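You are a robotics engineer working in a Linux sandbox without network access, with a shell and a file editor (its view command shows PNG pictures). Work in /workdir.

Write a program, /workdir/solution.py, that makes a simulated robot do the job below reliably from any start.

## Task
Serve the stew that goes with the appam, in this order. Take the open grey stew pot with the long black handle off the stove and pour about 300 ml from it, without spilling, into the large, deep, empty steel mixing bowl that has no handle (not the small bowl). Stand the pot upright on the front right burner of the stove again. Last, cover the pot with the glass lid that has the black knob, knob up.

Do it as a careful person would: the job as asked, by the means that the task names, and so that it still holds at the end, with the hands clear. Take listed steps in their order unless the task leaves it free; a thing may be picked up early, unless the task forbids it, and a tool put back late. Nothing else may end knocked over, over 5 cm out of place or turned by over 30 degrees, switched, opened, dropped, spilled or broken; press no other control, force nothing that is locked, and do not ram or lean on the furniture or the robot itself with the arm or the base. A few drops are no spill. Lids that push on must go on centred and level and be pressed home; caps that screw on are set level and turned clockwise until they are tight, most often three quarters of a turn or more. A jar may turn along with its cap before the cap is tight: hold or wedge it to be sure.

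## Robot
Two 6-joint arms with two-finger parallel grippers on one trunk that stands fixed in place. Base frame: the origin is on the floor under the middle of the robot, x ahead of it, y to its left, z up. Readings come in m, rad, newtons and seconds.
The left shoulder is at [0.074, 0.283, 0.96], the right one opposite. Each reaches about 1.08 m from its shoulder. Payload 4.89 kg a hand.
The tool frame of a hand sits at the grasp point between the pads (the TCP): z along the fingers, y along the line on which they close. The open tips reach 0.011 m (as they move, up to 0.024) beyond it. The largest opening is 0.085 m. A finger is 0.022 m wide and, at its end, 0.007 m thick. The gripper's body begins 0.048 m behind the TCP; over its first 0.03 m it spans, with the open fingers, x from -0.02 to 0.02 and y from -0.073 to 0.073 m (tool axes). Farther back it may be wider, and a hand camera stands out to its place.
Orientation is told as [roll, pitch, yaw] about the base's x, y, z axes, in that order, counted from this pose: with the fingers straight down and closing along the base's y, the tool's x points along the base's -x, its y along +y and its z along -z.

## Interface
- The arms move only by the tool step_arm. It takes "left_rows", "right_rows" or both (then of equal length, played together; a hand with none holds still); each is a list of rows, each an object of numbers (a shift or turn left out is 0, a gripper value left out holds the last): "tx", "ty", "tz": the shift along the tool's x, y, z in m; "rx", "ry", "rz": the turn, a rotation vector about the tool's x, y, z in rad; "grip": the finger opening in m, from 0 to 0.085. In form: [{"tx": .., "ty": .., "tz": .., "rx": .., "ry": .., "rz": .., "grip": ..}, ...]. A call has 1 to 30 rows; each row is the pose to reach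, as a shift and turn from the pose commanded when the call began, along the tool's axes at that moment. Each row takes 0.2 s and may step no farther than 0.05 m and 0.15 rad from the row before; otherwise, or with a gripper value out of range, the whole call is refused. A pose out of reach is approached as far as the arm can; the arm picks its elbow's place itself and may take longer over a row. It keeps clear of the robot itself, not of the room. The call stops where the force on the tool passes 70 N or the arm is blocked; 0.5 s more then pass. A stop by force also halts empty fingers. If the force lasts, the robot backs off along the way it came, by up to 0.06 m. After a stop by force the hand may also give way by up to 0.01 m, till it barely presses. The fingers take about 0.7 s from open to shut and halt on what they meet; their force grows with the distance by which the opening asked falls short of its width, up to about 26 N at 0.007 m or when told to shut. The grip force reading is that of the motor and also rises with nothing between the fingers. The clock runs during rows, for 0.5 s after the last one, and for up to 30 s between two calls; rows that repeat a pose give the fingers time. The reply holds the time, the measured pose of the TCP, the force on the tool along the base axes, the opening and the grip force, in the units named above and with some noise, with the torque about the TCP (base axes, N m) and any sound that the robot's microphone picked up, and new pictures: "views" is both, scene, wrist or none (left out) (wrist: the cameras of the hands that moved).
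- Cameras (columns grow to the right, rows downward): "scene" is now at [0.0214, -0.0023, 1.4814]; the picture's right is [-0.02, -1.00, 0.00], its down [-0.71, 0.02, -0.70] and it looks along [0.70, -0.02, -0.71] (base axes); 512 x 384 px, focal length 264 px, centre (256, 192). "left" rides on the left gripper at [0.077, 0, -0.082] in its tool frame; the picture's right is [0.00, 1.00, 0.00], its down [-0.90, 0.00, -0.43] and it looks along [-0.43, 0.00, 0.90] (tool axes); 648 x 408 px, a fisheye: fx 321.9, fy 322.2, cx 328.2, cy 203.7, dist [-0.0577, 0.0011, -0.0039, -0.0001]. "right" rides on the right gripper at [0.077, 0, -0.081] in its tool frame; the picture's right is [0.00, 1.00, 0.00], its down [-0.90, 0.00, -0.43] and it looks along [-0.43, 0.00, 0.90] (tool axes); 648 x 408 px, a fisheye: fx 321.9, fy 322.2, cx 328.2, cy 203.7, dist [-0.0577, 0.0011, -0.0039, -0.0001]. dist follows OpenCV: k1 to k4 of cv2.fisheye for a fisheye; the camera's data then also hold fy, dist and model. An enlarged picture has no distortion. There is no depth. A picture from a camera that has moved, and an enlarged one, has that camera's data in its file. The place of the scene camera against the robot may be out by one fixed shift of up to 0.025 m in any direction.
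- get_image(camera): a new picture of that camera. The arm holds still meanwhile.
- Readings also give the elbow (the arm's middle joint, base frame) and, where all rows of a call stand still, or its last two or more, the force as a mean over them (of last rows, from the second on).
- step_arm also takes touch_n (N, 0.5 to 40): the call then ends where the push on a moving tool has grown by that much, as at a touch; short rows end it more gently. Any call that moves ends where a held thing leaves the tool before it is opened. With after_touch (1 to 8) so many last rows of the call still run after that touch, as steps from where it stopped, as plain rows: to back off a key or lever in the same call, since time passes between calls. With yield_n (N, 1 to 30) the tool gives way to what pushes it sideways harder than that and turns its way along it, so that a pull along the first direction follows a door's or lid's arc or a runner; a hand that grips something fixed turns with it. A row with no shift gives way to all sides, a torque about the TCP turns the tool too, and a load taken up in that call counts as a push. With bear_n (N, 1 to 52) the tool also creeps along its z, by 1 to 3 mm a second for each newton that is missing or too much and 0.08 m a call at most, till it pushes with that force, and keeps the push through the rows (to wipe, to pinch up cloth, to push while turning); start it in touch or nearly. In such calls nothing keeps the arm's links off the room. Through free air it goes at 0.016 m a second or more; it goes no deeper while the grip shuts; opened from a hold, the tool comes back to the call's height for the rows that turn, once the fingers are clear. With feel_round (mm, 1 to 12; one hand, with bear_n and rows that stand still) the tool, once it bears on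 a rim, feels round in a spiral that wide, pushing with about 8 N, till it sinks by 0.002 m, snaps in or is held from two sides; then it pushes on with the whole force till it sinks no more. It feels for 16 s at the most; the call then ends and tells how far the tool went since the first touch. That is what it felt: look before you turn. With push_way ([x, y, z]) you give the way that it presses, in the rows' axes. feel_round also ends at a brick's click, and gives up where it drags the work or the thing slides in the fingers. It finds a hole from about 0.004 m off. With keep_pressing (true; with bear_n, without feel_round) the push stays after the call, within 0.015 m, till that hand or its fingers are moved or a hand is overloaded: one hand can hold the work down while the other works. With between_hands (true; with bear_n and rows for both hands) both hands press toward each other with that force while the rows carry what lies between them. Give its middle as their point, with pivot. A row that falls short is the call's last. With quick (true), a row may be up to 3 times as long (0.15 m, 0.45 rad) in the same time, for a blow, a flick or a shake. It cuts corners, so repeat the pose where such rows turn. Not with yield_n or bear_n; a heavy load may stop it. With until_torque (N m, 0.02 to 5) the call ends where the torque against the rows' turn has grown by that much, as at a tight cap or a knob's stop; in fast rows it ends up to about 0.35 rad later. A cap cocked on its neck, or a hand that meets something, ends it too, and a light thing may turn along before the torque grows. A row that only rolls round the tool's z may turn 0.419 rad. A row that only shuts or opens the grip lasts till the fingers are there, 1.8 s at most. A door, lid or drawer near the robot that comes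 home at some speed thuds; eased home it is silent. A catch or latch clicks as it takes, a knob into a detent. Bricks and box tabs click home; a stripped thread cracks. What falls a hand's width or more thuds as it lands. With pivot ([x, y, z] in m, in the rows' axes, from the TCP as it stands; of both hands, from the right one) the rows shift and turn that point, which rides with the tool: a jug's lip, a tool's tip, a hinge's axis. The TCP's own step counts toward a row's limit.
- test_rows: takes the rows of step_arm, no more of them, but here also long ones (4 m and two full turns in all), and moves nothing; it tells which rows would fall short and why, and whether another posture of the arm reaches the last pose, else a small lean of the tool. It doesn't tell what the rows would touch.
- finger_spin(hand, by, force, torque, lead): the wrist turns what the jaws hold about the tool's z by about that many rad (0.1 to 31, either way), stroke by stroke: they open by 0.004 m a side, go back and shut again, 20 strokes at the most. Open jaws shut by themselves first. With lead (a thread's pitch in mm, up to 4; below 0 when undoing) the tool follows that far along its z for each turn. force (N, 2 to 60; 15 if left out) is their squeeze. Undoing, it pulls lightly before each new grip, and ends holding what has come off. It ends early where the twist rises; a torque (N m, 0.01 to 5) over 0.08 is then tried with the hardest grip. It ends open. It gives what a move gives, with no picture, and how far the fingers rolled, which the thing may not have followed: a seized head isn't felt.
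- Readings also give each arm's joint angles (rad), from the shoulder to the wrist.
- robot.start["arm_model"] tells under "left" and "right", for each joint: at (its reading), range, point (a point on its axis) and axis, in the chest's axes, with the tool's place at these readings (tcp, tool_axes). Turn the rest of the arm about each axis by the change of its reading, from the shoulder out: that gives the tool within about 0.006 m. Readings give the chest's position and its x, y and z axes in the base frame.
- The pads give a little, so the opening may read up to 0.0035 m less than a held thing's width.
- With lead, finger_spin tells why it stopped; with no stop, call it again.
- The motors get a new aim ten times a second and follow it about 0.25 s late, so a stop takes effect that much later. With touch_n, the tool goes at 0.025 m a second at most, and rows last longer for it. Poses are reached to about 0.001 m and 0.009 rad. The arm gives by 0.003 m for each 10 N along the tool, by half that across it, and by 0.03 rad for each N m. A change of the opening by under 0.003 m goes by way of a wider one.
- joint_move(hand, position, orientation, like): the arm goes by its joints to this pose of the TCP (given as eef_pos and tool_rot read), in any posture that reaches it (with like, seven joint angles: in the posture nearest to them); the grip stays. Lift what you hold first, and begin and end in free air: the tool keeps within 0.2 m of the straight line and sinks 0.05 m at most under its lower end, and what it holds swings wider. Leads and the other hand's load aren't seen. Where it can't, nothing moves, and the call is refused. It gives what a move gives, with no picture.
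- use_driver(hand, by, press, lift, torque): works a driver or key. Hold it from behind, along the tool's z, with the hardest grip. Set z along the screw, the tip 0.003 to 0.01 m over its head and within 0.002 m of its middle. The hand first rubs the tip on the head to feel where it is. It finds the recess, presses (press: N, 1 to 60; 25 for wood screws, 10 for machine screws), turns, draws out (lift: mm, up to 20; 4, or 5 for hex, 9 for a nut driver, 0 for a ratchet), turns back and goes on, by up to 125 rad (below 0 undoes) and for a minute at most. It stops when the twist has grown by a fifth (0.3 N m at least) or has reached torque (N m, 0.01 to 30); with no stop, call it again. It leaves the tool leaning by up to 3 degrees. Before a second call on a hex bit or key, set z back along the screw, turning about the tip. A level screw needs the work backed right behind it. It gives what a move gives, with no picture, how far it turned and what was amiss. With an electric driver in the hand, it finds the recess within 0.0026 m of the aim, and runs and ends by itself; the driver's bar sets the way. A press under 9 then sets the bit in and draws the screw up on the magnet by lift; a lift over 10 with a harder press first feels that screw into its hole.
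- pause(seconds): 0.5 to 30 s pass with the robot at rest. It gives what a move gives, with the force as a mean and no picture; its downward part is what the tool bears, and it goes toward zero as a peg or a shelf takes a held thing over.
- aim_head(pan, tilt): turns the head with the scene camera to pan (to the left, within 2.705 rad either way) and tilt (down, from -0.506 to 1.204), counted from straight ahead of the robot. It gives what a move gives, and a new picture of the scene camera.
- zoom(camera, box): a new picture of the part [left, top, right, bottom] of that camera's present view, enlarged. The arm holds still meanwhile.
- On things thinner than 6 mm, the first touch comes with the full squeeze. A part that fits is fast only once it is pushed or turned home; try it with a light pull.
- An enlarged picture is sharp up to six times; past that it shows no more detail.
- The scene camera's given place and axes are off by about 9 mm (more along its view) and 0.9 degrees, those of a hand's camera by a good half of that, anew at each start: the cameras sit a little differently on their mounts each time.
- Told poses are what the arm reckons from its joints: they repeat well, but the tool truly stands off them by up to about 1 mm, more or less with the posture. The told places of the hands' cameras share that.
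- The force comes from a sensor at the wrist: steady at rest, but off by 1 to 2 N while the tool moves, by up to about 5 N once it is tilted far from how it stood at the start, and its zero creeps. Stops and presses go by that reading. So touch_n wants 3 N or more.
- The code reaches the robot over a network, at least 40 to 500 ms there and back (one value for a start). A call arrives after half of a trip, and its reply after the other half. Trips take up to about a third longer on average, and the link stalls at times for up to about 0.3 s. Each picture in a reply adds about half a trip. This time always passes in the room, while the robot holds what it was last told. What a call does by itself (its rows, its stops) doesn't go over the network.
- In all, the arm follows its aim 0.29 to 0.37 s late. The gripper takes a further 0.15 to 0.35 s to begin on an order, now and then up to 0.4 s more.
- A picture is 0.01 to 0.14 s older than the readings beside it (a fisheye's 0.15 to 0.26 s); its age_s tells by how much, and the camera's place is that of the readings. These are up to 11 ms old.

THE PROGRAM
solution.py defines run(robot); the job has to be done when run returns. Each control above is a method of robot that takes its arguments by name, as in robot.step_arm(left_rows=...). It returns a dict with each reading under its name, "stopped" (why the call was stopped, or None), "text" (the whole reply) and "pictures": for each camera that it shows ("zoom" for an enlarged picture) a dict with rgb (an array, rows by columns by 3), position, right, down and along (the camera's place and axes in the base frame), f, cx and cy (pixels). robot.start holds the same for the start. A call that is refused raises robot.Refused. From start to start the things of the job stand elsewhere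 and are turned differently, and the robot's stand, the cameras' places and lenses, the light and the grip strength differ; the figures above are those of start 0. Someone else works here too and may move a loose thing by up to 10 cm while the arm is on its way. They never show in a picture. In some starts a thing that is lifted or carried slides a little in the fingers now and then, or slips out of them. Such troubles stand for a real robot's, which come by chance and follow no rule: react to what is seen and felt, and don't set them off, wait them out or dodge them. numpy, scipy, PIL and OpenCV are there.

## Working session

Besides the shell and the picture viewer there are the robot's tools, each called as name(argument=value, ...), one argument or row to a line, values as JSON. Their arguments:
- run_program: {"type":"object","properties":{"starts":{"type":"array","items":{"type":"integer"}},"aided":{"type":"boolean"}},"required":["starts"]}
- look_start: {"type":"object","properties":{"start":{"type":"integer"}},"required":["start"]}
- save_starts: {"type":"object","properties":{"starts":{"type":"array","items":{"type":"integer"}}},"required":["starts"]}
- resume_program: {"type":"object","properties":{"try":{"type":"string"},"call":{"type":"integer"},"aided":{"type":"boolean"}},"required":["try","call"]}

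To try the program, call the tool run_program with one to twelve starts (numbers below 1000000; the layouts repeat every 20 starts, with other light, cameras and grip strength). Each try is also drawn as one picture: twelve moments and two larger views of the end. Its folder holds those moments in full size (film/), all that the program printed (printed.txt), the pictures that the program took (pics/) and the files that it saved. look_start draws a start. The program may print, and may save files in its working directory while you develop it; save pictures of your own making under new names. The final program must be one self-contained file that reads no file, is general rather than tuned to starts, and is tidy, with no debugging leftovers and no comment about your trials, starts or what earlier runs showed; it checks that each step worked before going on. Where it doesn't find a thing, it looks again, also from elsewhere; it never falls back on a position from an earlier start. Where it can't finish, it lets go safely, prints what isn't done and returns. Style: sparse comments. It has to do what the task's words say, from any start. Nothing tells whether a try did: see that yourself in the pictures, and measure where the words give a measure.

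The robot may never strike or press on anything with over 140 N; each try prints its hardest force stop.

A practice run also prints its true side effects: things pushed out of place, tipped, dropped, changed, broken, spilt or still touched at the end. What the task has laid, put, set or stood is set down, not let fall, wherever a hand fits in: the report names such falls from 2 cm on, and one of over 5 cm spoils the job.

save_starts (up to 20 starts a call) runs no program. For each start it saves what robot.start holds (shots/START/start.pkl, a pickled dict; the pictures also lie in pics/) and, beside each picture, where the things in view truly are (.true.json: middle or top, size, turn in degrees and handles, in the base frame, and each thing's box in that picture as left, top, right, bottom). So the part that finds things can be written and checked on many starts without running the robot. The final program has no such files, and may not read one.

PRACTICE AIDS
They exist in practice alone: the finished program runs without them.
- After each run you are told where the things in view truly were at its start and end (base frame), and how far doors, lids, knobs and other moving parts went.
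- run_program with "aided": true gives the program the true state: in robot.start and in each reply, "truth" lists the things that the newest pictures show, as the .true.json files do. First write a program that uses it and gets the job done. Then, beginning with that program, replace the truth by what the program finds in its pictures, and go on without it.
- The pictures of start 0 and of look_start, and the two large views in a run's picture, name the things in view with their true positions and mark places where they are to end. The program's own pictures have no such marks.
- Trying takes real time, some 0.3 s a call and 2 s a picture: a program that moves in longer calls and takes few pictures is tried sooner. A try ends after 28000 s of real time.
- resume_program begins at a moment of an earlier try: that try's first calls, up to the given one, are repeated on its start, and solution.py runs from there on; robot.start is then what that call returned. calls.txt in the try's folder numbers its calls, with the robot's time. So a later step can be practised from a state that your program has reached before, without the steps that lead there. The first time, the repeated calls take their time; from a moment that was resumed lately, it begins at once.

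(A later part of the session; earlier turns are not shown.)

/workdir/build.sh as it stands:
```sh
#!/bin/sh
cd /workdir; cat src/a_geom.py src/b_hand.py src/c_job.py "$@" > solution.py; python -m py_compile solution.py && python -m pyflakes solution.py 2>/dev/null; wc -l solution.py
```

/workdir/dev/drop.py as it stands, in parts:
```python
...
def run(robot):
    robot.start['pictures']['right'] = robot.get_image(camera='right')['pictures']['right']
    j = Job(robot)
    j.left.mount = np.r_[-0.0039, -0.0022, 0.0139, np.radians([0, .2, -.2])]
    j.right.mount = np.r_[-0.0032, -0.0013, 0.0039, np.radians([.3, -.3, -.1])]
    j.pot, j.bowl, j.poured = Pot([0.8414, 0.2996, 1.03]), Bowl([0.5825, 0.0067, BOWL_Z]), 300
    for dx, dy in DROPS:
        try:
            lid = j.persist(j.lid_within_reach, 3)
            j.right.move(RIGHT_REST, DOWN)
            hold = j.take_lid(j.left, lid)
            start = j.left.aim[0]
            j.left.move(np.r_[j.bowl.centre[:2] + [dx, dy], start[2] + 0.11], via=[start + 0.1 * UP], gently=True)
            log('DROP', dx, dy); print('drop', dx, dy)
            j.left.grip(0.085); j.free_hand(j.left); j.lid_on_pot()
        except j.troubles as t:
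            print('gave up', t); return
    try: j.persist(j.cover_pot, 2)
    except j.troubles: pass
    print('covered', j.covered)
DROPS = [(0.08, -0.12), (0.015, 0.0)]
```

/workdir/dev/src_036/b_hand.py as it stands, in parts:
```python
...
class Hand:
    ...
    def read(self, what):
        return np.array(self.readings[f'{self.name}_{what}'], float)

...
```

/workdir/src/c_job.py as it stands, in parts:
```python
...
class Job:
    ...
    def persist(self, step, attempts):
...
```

```bash
cd /workdir; ./build.sh; d=$(ls -d runs/045*); grep -n -A3 'GUESSES' $d/log.txt | cut -c1-160 | head -40; grep -n 'FALLEN\|DROP\|RAISED\|DONE\|find Fallen' $d/log.txt | cut -c1-170
```

```text
1013 solution.py
59:127 GUESSES 
60-      FallenLid [ 655. -105.  856.] n[ 16.2 -27.1] yaw 4.4 seen 0.00 
61-      FallenLid [ 720. -595.  891.] n[47.9  9.6] yaw -9.6 seen 0.00 
62-      FallenLid [ 795. -215.  881.] n[44.6 -9.9] yaw 7.7 seen 0.00 
--
104:220 GUESSES 
105-      FallenLid [ 665. -105.  856.] n[ 16.2 -27.1] yaw 4.4 seen 0.00 
106-      FallenLid [ 720. -595.  891.] n[47.9  9.6] yaw -9.6 seen 0.00 
107-      FallenLid [ 740. -555.  891.] n[47.9 -9.6] yaw 9.6 seen 0.00 
--
168:293 GUESSES 
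169-      FallenLid [ 720. -595.  891.] n[47.9  9.6] yaw -9.6 seen 0.00 
170-      FallenLid [665. -90. 856.] n[ 21.7 -21.7] yaw 4.8 seen 0.00 
171-      FallenLid [ 700. -590.  896.] n[43.6 19.4] yaw -14.8 seen 0.00 
12:20 DONE search Lid [ 590.9 -319.3  806. ] n[0. 0.] yaw 0.0 seen 0.00 300
27:51 DONE take_lid  300
29:56 DROP 0.08 -0.12
33:61 DONE free_hand None 300
40:72 DONE lid_on_pot None 300
52:98 search RAISED Trouble("the lid wasn't found")
65:127     find FallenLid [ 655. -105.  856.] n[ 16.2 -27.1] yaw 4.4 seen 0.00 -> FallenLid [ 658.9 -100.9  855.5] n[ 17.9 -26.2] yaw 5.2 seen 0.63
68:140     find FallenLid [ 655. -105.  856.] n[ 16.2 -27.1] yaw 4.4 seen 0.00 -> FallenLid [ 657.6 -102.9  857.7] n[ 18.4 -26.1] yaw 5.5 seen 0.62
69:140 FALLEN FallenLid [ 657.6 -102.9  857.7] n[ 18.4 -26.1] yaw 5.5 seen 0.62
74:147     find FallenLid [ 657.6 -102.9  857.7] n[ 18.4 -26.1] yaw 5.5 seen 0.62 -> FallenLid [ 657.7 -104.4  858. ] n[ 17.8 -28.3] yaw 5.3 seen 0.84
81:162 take_lid RAISED Trouble("the lid doesn't hang free")
85:167 DONE free_hand None 300
97:194 search RAISED Trouble("the lid wasn't found")
110:220     find FallenLid [ 665. -105.  856.] n[ 16.2 -27.1] yaw 4.4 seen 0.00 -> FallenLid [ 666.3 -102.8  853.3] n[ 18.1 -25.5] yaw 5.3 seen 0.55
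113:227     find FallenLid [ 665. -105.  856.] n[ 16.2 -27.1] yaw 4.4 seen 0.00 -> FallenLid [ 662.3 -104.7  857.5] n[ 16.7 -26.3] yaw 4.6 seen 0.56
114:227 FALLEN FallenLid [ 662.3 -104.7  857.5] n[ 16.7 -26.3] yaw 4.6 seen 0.56
119:233     find FallenLid [ 662.3 -104.7  857.5] n[ 16.7 -26.3] yaw 4.6 seen 0.56 -> FallenLid [ 664.6 -104.4  857.5] n[ 17.2 -26.4] yaw 4.8 seen 0.74
124:242 play RAISED Trouble('right hand: stopped in row 4 (right hand): the held thing left the tool; the commanded pose is now the measured one') clock: 331.4
146:242 take_lid RAISED Trouble('right hand: stopped in row 4 (right hand): the held thing left the tool; the commanded pose is now the measured one')
149:245 DONE free_hand None 300
161:269 search RAISED Trouble("the lid wasn't found")
174:293     find FallenLid [ 720. -595.  891.] n[47.9  9.6] yaw -9.6 seen 0.00 -> FallenLid [ 678.  -537.8  954.1] n[48.9  8.1] yaw -10.6 seen 0.45
175:294     find FallenLid [ 720. -595.  891.] n[47.9  9.6] yaw -9.6 seen 0.00 -> FallenLid [ 664.6 -550.1  973.2] n[48.   9.8] yaw -9.7 seen 0.27
176:294     find FallenLid [ 720. -595.  891.] n[47.9  9.6] yaw -9.6 seen 0.00 -> FallenLid [ 701.1 -561.7  921.2] n[47.6  8.6] yaw -9.3 seen 0.24
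177:294     find FallenLid [665. -90. 856.] n[ 21.7 -21.7] yaw 4.8 seen 0.00 -> FallenLid [668.6 -84.3 848.6] n[ 21.1 -24.2] yaw 4.7 seen 0.53
180:304     find FallenLid [665. -90. 856.] n[ 21.7 -21.7] yaw 4.8 seen 0.00 -> FallenLid [663.8 -87.2 853.1] n[ 22.6 -22.5] yaw 5.3 seen 0.46
181:304 FALLEN FallenLid [663.8 -87.2 853.1] n[ 22.6 -22.5] yaw 5.3 seen 0.46
186:310     find FallenLid [663.8 -87.2 853.1] n[ 22.6 -22.5] yaw 5.3 seen 0.46 -> FallenLid [665.1 -90.9 858.8] n[ 22.2 -26.9] yaw 5.3 seen 0.84
193:323 DONE take_lid  300
194:325 play RAISED Trouble('right hand: stopped in row 9 (right hand): the held thing left the tool; the commanded pose is now the measured one') clock: 379.4
216:325 put_lid RAISED Trouble('right hand: stopped in row 9 (right hand): the held thing left the tool; the commanded pose is now the measured one')
219:328 DONE free_hand None 300
```

```bash
cd /workdir; d=runs/045_start118; sed -n '70,84p;115,148p;182,218p' $d/log.txt | cut -c1-220
```

```text
141   play 5 0.085 None False right t269.5 p[ 710.3 -180.  1000.2] F[-0.3  2.9  1.1] M[-0.4 -0.1  0.1] open 85.1 ff 0 sag [-2.4  1.4 -0.2] [ 0.3  0.1 -0.1] q[-0.   0.6  0.   1.1  1.4  1.1 -0.1]
141   reaches True 
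143   play 2 None None False right t271.6 p[ 691.3 -153.2  950.4] F[0.4 2.  0.6] M[-0.2  0.   0.1] open 85.1 ff 0 sag [-2.2  0.8 -0.2] [0.2 0.1 0. ] q[ 0.   0.6  0.   1.3  1.5  1.1 -0.1]
147   look p12_right
147     find FallenLid [ 657.6 -102.9  857.7] n[ 18.4 -26.1] yaw 5.5 seen 0.62 -> FallenLid [ 657.7 -104.4  858. ] n[ 17.8 -28.3] yaw 5.3 seen 0.84
149   load -0.71 274.2 [0.41, 2.34, 0.71] [-0.29, 0.04, 0.12]
150   play 2 None None False right t275.3 p[ 678.9 -136.2  912.4] F[0.  2.2 0.8] M[-0.3 -0.   0.1] open 85.1 ff 0 sag [ 0.2  0.4 -0.5] [0.2 0.1 0. ] q[ 0.1  0.6  0.   1.3  1.6  1.1 -0. ]
151   play 7 None 4 False right t277.4 p[ 670.8 -125.4  892.1] F[-0.1  1.9  0.9] M[-0.2 -0.   0.1] open 85.1 ff 0 sag [ 0.1 -0.2 -0. ] [0.2 0.1 0. ] q[ 0.1  0.6  0.   1.4  1.7  1.1 -0. ]
154   play 2 0.0 None False right t279.7 p[ 671.3 -125.9  893.6] F[-0.4 -0.1  6. ] M[-0.2  0.1  0. ] open 49.2 ff 40 sag [ 0.6 -0.7  1.5] [ 0.  -0.   0.4] q[ 0.1  0.6  0.   1.4  1.7  1.1 -0. ]
156   play 4 None None False right t282.0 p[ 671.8 -125.5  922.7] F[0.9 1.8 1.5] M[0.1 0.1 0. ] open 45.2 ff 36 sag [ 1.1 -0.3  0.6] [0.5 0.2 0.1] q[ 0.1  0.6  0.   1.4  1.6  1.1 -0. ]
162   load -1.72 284.3 [1.12, 1.86, 1.72] [0.12, 0.06, 0.02]
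162 take_lid RAISED Trouble("the lid doesn't hang free")
163   play 29 None 4 True right t285.5 p[ 671.6 -126.   923.1] F[1.6 1.8 1.3] M[ 0.1  0.  -0.1] open 44.9 ff 34 sag [0. 0. 0.] [0. 0. 0.] q[ 0.1  0.6  0.   1.4  1.6  1.1 -0. ]
165   play 2 0.085 None False right t287.8 p[ 671.7 -125.8  922.7] F[-0.1  2.4  1. ] M[-0.3 -0.1  0.1] open 85.1 ff 0 sag [ 0.1  0.2 -0.4] [-0.2  0.2  0.1] q[ 0.1  0.6  0.   1.4  1.6  1.1 -0. ]
167   play 7 None None False right t289.9 p[ 709.6 -180.4 1022. ] F[-0.1  2.3  0.2] M[-0.3  0.   0.1] open 85.1 ff 0 sag [-0.6  1.9  0.2] [-0.7  0.2 -0. ] q[-0.   0.6  0.   1.1  1.3  1.1 -0.1]
228   play 5 0.085 None False right t319.1 p[ 711.3 -180.9 1003.3] F[-0.6  2.6  1.3] M[-0.3 -0.1  0.1] open 85.1 ff 0 sag [-1.3  2.8  1.6] [-0.9 -0.   0.1] q[-0.   0.6  0.   1.1  1.4  1.1 -0.1]
228   reaches True 
229   play 2 None None False right t320.4 p[ 693.7 -153.7  951.2] F[0.3 2.  0.8] M[-0.3  0.   0.1] open 85.1 ff 0 sag [-1.4  2.4 -0.2] [-1.   0.1  0.1] q[ 0.   0.6  0.   1.3  1.6  1.1 -0. ]
232   look p20_right
233     find FallenLid [ 662.3 -104.7  857.5] n[ 16.7 -26.3] yaw 4.6 seen 0.56 -> FallenLid [ 664.6 -104.4  857.5] n[ 17.2 -26.4] yaw 4.8 seen 0.74
235   load -0.94 323.0 [0.39, 1.95, 0.94] [-0.27, 0.02, 0.08]
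236   play 2 None None False right t324.1 p[ 684.1 -136.3  913.2] F[0.4 2.1 0.8] M[-0.3  0.1  0.1] open 85.1 ff 0 sag [-0.4 -1.1 -0.3] [-1.   0.   0.1] q[ 0.1  0.6  0.   1.4  1.7  1.1 -0. ]
238   play 7 None 4 False right t326.3 p[ 677.5 -124.7  892.6] F[0.2 1.6 1. ] M[-0.2  0.   0.1] open 85.1 ff 0 sag [ 0.3 -1.   0. ] [-1.   0.   0.1] q[0.1 0.6 0.  1.4 1.7 1.1 0. ]
240   play 2 0.0 None False right t328.8 p[ 677.6 -124.7  893.2] F[0.  1.9 3.8] M[-0.3  0.   0.1] open 48.8 ff 40 sag [ 0.4 -1.   0.6] [-0.9  0.1 -0. ] q[0.1 0.6 0.  1.4 1.7 1.1 0. ]
242 play RAISED Trouble('right hand: stopped in row 4 (right hand): the held thing left the tool; the commanded pose is now the measured one') clock: 331.4
left_eef_pos: [0.8384, 0.2984, 1.1923]
left_tool_rot: [-0.005, 0.431, 2.644]
left_contact_force: [0.3, -1.2, 1.6]
left_moment: [0.21, 0.13, 0.08]
left_opening: 0.0851
left_finger_force: 0.1
left_joint angles: [-0.087, 0.482, 0.0, 0.99, 1.84, 1.342, 2.601]
left_elbow: [0.2569, 0.4299, 1.337]
right_eef_pos: [0.6791, -0.1252, 0.9275]
right_tool_rot: [0.49, 0.3, 0.073]
right_contact_force: [0.0, 2.3, 0.7]
right_moment: [-0.28, -0.03, 0.06]
right_opening: 0.0
right_finger_force: 32.2
right_joint angles: [0.075, 0.611, 0.0, 1.346, 1.656, 1.08, 0.0]
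right_elbow: [0.3019, -0.3949, 1.308]
right joints allow a turn about the tool's z of: [2.967, -2.967]
chest position: [0.0, -0.0002, 0.96]
chest axes: [[1.0, 0.0, 0.0001], [0.0, 1.0, 0.0], [-0.0001, 0.0, 1.0]]
head pan, tilt: [0.023, 0.653]
stopped in row 4 (right hand): the held thing left the tool; the commanded pose is now the measured one right t331.4 p[ 679.1 -125.2  927.5] F[0.  2.3 0.7] M[-0.3 -0.   0.1] open 0.0 ff 32 sag [0. 0. 0.] [0. 0. 0.] q[0.1
242 take_lid RAISED Trouble('right hand: stopped in row 4 (right hand): the held thing left the tool; the commanded pose is now the measured one')
244   play 2 0.085 None False right t333.4 p[ 679.2 -125.2  927.7] F[0.5 2.2 0.7] M[-0.3  0.1  0.1] open 85.1 ff 0 sag [0.1 0.  0.2] [-0.1 -0.1  0. ] q[0.1 0.6 0.  1.3 1.7 1.1 0. ]
245   play 6 None None False right t335.3 p[ 713.9 -178.9 1028.8] F[0.3 2.5 0.6] M[-0.3  0.   0.1] open 85.1 ff 0 sag [-0.5  0.3  0.1] [-0.1 -0.1  0. ] q[-0.   0.6  0.   1.1  1.3  1.1 -0.1]
305   play 5 0.085 None False right t364.5 p[ 731.  -155.1  996.2] F[-0.3  2.2  0.3] M[-0.2 -0.   0.1] open 85.1 ff 0 sag [-0.5 -0.3  0.1] [ 0.  -0.3 -0.1] q[ 0.   0.8  0.   0.9  1.2  1.1 -0. ]
305   reaches True 
306   play 2 None None False right t365.8 p[ 708.  -131.   946.4] F[-0.2  1.8  0.7] M[-0.2 -0.1  0.1] open 85.1 ff 0 sag [0.2 0.2 0.2] [ 0.  -0.3 -0.1] q[ 0.1  0.7  0.   1.1  1.4  1.1 -0. ]
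310   look p28_right
310     find FallenLid [663.8 -87.2 853.1] n[ 22.6 -22.5] yaw 5.3 seen 0.46 -> FallenLid [665.1 -90.9 858.8] n[ 22.2 -26.9] yaw 5.3 seen 0.84
312   load -0.31 368.5 [-0.08, 2.03, 0.31] [-0.2, -0.02, 0.06]
313   play 1 None None False right t369.4 p[ 691.  -119.7  912.6] F[0.3 2.2 0.9] M[-0.3 -0.   0.1] open 85.1 ff 0 sag [-0.2  0.7 -0.3] [ 0.  -0.1 -0.1] q[0.1 0.7 0.  1.2 1.5 1.1 0. ]
314   play 7 None 4 False right t371.5 p[ 681.5 -110.1  892.3] F[-0.2  2.2  0.5] M[-0.3 -0.   0.1] open 85.1 ff 0 sag [0.2 0.5 0.2] [-0.1 -0.3 -0. ] q[0.1 0.7 0.  1.2 1.6 1.1 0. ]
315   play 2 0.0 None False right t373.4 p[ 682.5 -110.7  894.7] F[1.3 2.3 5.2] M[-0.2 -0.1  0.1] open 49.2 ff 40 sag [ 1.2 -0.1  2.6] [ 0.2 -0.4 -0.1] q[0.1 0.7 0.  1.2 1.6 1.1 0. ]
317   play 4 None None False right t374.9 p[ 681.3 -110.6  921.9] F[-0.9  2.4 -4.2] M[-0.3 -0.1  0.1] open 49.2 ff 40 sag [-0.  -0.  -0.2] [ 0.   0.  -0.1] q[0.1 0.7 0.  1.2 1.5 1.1 0. ]
323   load 3.78 377.2 [-0.48, 2.22, -3.78] [-0.29, -0.1, 0.06]
323 DONE take_lid  300
325 play RAISED Trouble('right hand: stopped in row 9 (right hand): the held thing left the tool; the commanded pose is now the measured one') clock: 379.4
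left_eef_pos: [0.8391, 0.2972, 1.1893]
left_tool_rot: [-0.001, 0.427, 2.644]
left_contact_force: [1.0, -2.1, -0.6]
left_moment: [0.28, 0.11, 0.1]
left_opening: 0.0851
left_finger_force: 0.0
left_joint angles: [-0.087, 0.483, 0.0, 0.99, 1.84, 1.34, 2.601]
left_elbow: [0.2579, 0.43, 1.3359]
right_eef_pos: [0.6215, -0.199, 0.9818]
right_tool_rot: [0.173, 0.204, 0.002]
right_contact_force: [-0.5, 0.3, 0.2]
right_moment: [-0.04, -0.06, -0.01]
right_opening: 0.0
right_finger_force: 33.1
right_joint angles: [0.075, 0.365, 0.0, 1.524, 1.698, 1.384, 0.073]
right_elbow: [0.21, -0.402, 1.357]
right joints allow a turn about the tool's z of: [2.967, -3.142]
chest position: [-0.0001, -0.0007, 0.96]
chest axes: [[1.0, -0.0008, 0.0], [0.0008, 1.0, 0.0004], [0.0, -0.0004, 1.0]]
head pan, tilt: [0.023, 0.653]
stopped in row 9 (right hand): the held thing left the tool; the commanded pose is now the measured one right t379.4 p[ 621.5 -199.   981.8] F[-0.5  0.3  0.2] M[-0.  -0.1 -0. ] open 0.0 ff 33 sag [0. 0. 0.] [0. 0. 0.] q[
325 put_lid RAISED Trouble('right hand: stopped in row 9 (right hand): the held thing left the tool; the commanded pose is now the measured one')
326   play 2 0.085 None False right t381.4 p[ 622.1 -197.5  981.5] F[-0.3  1.  -0.5] M[-0.1 -0.   0. ] open 85.1 ff 0 sag [ 0.6  1.5 -0.3] [ 0.1 -0.3  0. ] q[0.1 0.4 0.  1.5 1.7 1.4 0.1]
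328   play 7 None None False right t383.5 p[ 645.1 -218.1 1098. ] F[-0.4  0.7  0. ] M[-0.1 -0.1 -0. ] open 85.1 ff 0 sag [-0.4  1.5  0.4] [ 0.  -0.4  0.1] q[0.  0.4 0.  1.2 1.4 1.4 0. ]
```

```bash
cd /workdir; python - <<'E'
p='dev/drop.py'
s=open(p).read()
s=s.replace("DROPS = [(0.08, -0.12), (0.015, 0.0)]","DROPS = [(0.08, -0.12)]")
s=s.replace("j.persist(j.cover_pot, 2)","j.persist(j.cover_pot, 8)")
open(p,'w').write(s)
E
./build.sh dev/debug.py dev/drop.py
```

```text
1085 solution.py
```

resume_program(
  try="042_start118",
  call=110,
)

```text
start 118: the program ran to its end; ended at 383 s after 105 calls; force stops 0; side effects: none; picture: runs/046_start118/film.png
truly, at the start (base frame, m): stew pot middle [0.793, 0.304, 0.985], turned -90.0 degrees; steel mixing bowl middle [0.589, 0.002, 0.847], turned 168.0 degrees; large glass lid middle [0.591, -0.32, 0.829], turned -160.0 degrees; front right burner knob middle [0.666, 0.29, 0.854], turned to 0.0 degrees (shut 0.0, open 150.0); back right burner knob middle [0.666, 0.41, 0.854], turned to 0.0 degrees (shut 0.0, open 150.0)
truly, at the end (base frame, m): stew pot middle [0.808, 0.311, 0.985], turned -94.0 degrees; steel mixing bowl middle [0.589, 0.002, 0.847], turned 168.0 degrees; large glass lid middle [0.843, 0.298, 1.052], turned -108.0 degrees; pan support middle [0.842, 0.298, 0.917], turned -43.0 degrees; burner head middle [0.842, 0.3, 0.909], turned 48.0 degrees; pan support middle [1.077, 0.3, 0.916], turned -60.0 degrees; burner head middle [1.077, 0.3, 0.909], turned 0.0 degrees; front right burner knob middle [0.666, 0.29, 0.854], turned to 0.0 degrees (shut 0.0, open 150.0); back right burner knob middle [0.666, 0.41, 0.854], turned to 0.0 degrees (shut 0.0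, open 150.0); fluted dinner plate middle [0.808, 0.671, 0.949], turned -90.0 degrees; appam pancake middle [0.806, 0.675, 0.948]; pan support middle [0.842, 0.65, 0.916], turned -70.0 degrees; back left burner knob middle [0.666, 0.54, 0.854], turned to 150.0 degrees (shut 0.0, open 150.0)
truly, parts that move: front right burner knob turns from 0 (shut) to 150 (open) degrees: 0 at the start, 0 to 0 on the way, 0 at the end; back right burner knob turns from 0 (shut) to 150 (open) degrees: 0 at the start, 0 to 0 on the way, 0 at the end; back left burner knob turns from 0 (shut) to 150 (open) degrees: 150 at the start, 150 to 150 on the way, 150 at the end; top drawer slides from 0 (shut) to 475 (open) mm: 0 at the start, 0 to 0 on the way, 0 at the end; second drawer slides from 0 (shut) to 475 (open) mm: 0 at the start, 0 to 0 on the way, 0 at the end
drop 0.08 -0.12
Trouble: left hand: stopped in row 11 (left hand): the held thing left the tool; the commanded pose is now the measured one
covered True
```

```bash
cd /workdir; ./build.sh; d=$(ls -d runs/046*); grep -n 'FALLEN\|DROP\|RAISED\|DONE\| load\|play 2 0.0 ' $d/log.txt | cut -c1-170
```

```text
1013 solution.py
12:18 DONE search Lid [ 590.6 -318.8  806. ] n[0. 0.] yaw 0.0 seen 0.00 300
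21:36   load -0.15 218.7 [-0.99, -1.07, 0.15] [0.15, -0.12, 0.08]
24:41   play 2 0.0 None False left t224.2 p[ 591.  -318.6  850.2] F[-1.2  0.7  0. ] M[-0.1 -0.2  0.1] open 49.5 ff 39 sag [ 0.3 -0.1 -0.1] [ 0.3 -0.   0.5] q[0.7 1.  0.  
26:48   load 3.56 228.0 [-0.91, -0.84, -3.56] [0.12, -0.1, 0.06]
27:48 DONE take_lid  300
29:52 DROP 0.08 -0.12
33:58 DONE free_hand None 300
40:67 DONE lid_on_pot None 300
48:79 DONE lid_on_pot None 300
61:108 search RAISED Trouble("the lid wasn't found")
78:141 FALLEN FallenLid [ 653.6 -100.7  858. ] n[ 16.8 -27.1] yaw 4.7 seen 0.53
84:150   load -0.62 279.8 [0.03, 2.24, 0.62] [-0.27, 0.02, 0.08]
87:155   play 2 0.0 None False right t285.3 p[ 666.5 -123.4  894.4] F[2.7 0.5 3.1] M[-0.1  0.2  0.1] open 49.2 ff 41 sag [-0.  -0.8  1. ] [-0.3  0.   0.3] q[ 0.1  0.6  0.
89:161   load 3.41 289.1 [-0.01, 2.51, -3.41] [-0.33, -0.06, 0.04]
90:161 DONE take_lid  300
94:172 DONE put_lid None 300
97:175 DONE free_hand None 300
108:196 DONE search Lid [ 581.7 -253.5  806. ] n[0. 0.] yaw 0.0 seen 0.00 300
117:209   load -0.71 318.1 [-0.65, -1.09, 0.71] [0.16, -0.09, 0.07]
120:222   play 2 0.0 None False left t323.8 p[ 582.3 -251.8  850.4] F[-0.6 -0.4  0.3] M[ 0.1 -0.2  0.1] open 49.5 ff 41 sag [-0.1  0.6  0. ] [0.  0.2 0.3] q[0.7 0.8 0.  1
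122:226   load 3.75 327.6 [-0.69, -0.81, -3.75] [0.11, -0.11, 0.06]
123:226 DONE take_lid  300
124:228 play RAISED Trouble('left hand: stopped in row 11 (left hand): the held thing left the tool; the commanded pose is now the measured one') clock: 330.2
146:228 put_lid RAISED Trouble('left hand: stopped in row 11 (left hand): the held thing left the tool; the commanded pose is now the measured one')
149:230 DONE free_hand None 300
150:230 lay_lid RAISED Trouble('left hand: stopped in row 11 (left hand): the held thing left the tool; the commanded pose is now the measured one')
151:230 cover_pot RAISED Trouble('left hand: stopped in row 11 (left hand): the held thing left the tool; the commanded pose is now the measured one')
158:238 DONE lid_on_pot None 300
169:250 DONE search Lid [ 580.9 -251.4  806. ] n[0. 0.] yaw 0.0 seen 0.00 300
178:262   load -0.66 357.1 [-0.59, -0.95, 0.66] [0.18, -0.12, 0.08]
181:267   play 2 0.0 None False left t362.6 p[ 581.3 -250.4  850.1] F[-0.6 -0.2  1.1] M[ 0.2 -0.3  0.1] open 49.2 ff 40 sag [-0.3  0.3 -0.3] [-0.1  0.1  0. ] q[0.7 0.8 0.
183:271   load 3.47 366.4 [-0.36, -0.41, -3.47] [0.09, -0.05, 0.03]
184:271 DONE take_lid  300
188:290 DONE put_lid None 300
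191:293 DONE free_hand None 300
192:293 DONE lay_lid None 300
198:298 DONE lid_on_pot Cover [ 842.3  298.1 1030. ] n[0.6 0.9] yaw -0.0 seen 0.93 300
199:298 DONE cover_pot None 300
```

```bash
cd /workdir; ./build.sh; awk 'length>120' solution.py; grep -n 'log(\|pickle\|open(' solution.py; cp solution.py dev/final_047.py; sed -n '/# ---- the lid/,$p' solution.py
```

```text
1013 solution.py
100:    image = gaussian_filter(np.log(pic['rgb'].mean(2, dtype=np.float32) + 12), blur)
317:        lines = gaussian_filter(np.nan_to_num(lines - np.log(16)).clip(0, 0.4).reshape(grid.shape[:3]), 0.6)
    # ---- the lid

    def knob_attitude(self, hand, point):
        """The left hand leans to reach far, with its camera on the upper side."""
        return DOWN if hand is self.right else leaning(hand.azimuth(point) - 20, 25, 180)

    def take_lid(self, hand, lid):
        """Grip the knob and lift the lid clear. Returns the hold."""
        out = lid.approach()
        R = tilting(out) @ self.knob_attitude(hand, lid.centre)
        hand.move(lid.knob() + 0.13 * out, R, grip=0.085)
        for _ in range(6):
            if not hand.reaches([(lid.knob(), R), (lid.knob() + 0.13 * UP, R)]):
                raise Trouble('the lid is out of reach')
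            hand.move(lid.knob() + 0.07 * out)
            found = lid.again(hand.look(), 0.45)
            if not found:
                raise Trouble('the lid is not where it was')
            still, lid = flat(found.centre - lid.centre) < 0.004, found
            if still:
                break
        empty = hand.load()
        hand.settle()
        hand.move(lid.knob() + 0.025 * out)
        if hand.move(lid.knob(), step=0.004, touch=4):
            hand.move(hand.aim[0] + 0.003 * out)
        if (hand.aim[0] - lid.knob()) @ out > 0.008 or not 0.04 < hand.grip(0.0) < 0.056:
            raise Trouble("the lid's knob was missed")
        hold = Hold(hand, lid)
        hand.move(hand.aim[0] + 0.03 * UP, step=0.008)
        if hand.load() - empty < 2:
            raise Trouble("the lid doesn't hang free")
        return hold

    def put_lid(self, hold, centre, via=()):
        """Carry the lid over the spot in one go, and lower it, level, till it rests."""
        hand, lid = hold.hand, hold.thing()
        turn = self.knob_attitude(hand, centre) @ self.knob_attitude(hand, lid.centre).T
        level = turn @ tilting(lid.axes[:, 2]).T @ lid.axes
        hand.settle()
        hand.move(*hold.pose(centre + 0.04 * UP, level), via=via, gently=True)
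        if not hand.move(hand.aim[0] - 0.065 * UP, step=0.003, touch=4):
            raise Trouble('the lid found no support')
        hand.grip(0.085)

    def free_hand(self, hand):
        """Set down what the hand may still hold, open it and draw it back."""
        if 0.02 < hand.read('opening') < 0.07:
            hand.move(np.r_[hand.aim[0][:2], LID_Z + 0.03], step=0.003, touch=4)
        hand.grip(0.085)
        p, R = hand.aim
        hand.move(p - np.clip(1.19 - p[2], 0, 0.12) * R[:, 2], step=0.02)

    def fallen_lid(self):
        """Find the lid at any slope from all the views together, and confirm it from close by."""
        hand, pics = self.right, []
        for view in COUNTER_VIEWS:
            hand.move(view, DOWN)
            pics.append(hand.look())
        for guess in FallenLid.guesses(pics, (0.35, -0.7), (0.9, 0.2))[:5]:
            if any(guess.again(pic, 0.45) for pic in pics):
                hand.move(guess.centre + 0.22 * UP, DOWN)
                lid = guess.again(hand.look(), 0.45)
                if lid:
                    return lid
        raise Trouble("the lid wasn't found")

    def find_lid(self):
        """Find the lid on the counter; where it has fallen against something, first lay it beside the bowl."""
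        try:
            return self.search(Lid, LID_Z)
        except Trouble:
            hand, lid = self.right, self.fallen_lid()
        try:
            hold = self.take_lid(hand, lid)
            high, spot = hand.aim[0] + 0.06 * UP, np.r_[self.bowl.centre[:2] - [0, 0.26], LID_Z]
            self.put_lid(hold, spot, [high, np.r_[spot[:2], high[2]]])
        finally:
            self.free_hand(hand)
        return self.search(Lid, LID_Z)

    def lid_within_reach(self):
        """Find the lid; where it lies too far for the left hand, the right one moves it towards the bowl."""
        lid = self.find_lid()
        if flat(lid.centre - self.left.base) < 0.97:
            return lid
        try:
            hold = self.take_lid(self.right, lid)
            spot = hold.thing().centre - 0.03 * UP
            spot[0] = min(spot[0], self.bowl.centre[0])
            while flat(spot - self.left.base) > 0.93 and flat(spot - self.bowl.centre) > 0.24:
                spot[1] += 0.005
            self.put_lid(hold, spot)
        finally:
            self.free_hand(self.right)
        return self.search(Lid, LID_Z)

    def lid_on_pot(self):
        """Look down on the pot. Returns the lid if it lies there."""
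        hand, centre = self.left, self.pot.centre
        hand.move(centre + 0.16 * UP, self.knob_attitude(hand, centre))
        lid = Cover(centre).again(hand.look(), 0.45)
        self.covered = bool(lid) and np.linalg.norm(lid.centre - centre) < 0.012
        return lid

    def lay_lid(self, lid):
        hand, rim = self.left, self.pot.centre
        try:
            hold = self.take_lid(hand, lid)
            start, way = hand.aim[0], (hand.aim[0] - rim) * [1, 1, 0]
            via = [start + 0.1 * UP, rim + 0.11 * UP + way * 0.25 / flat(way)] if flat(way) > 0.25 else []
            self.put_lid(hold, rim, via)
        finally:
            self.free_hand(hand)

    def cover_pot(self):
        self.right.move(RIGHT_REST, DOWN)
        lid = self.lid_on_pot()
        if not self.covered:
            if not lid:
                lid = self.lid_within_reach()
                self.right.move(RIGHT_REST, DOWN)
            self.lay_lid(lid)
            self.lid_on_pot()
        if not self.covered:
            raise Trouble("the lid doesn't sit well on the pot")


def run(robot):
    Job(robot).run()
```

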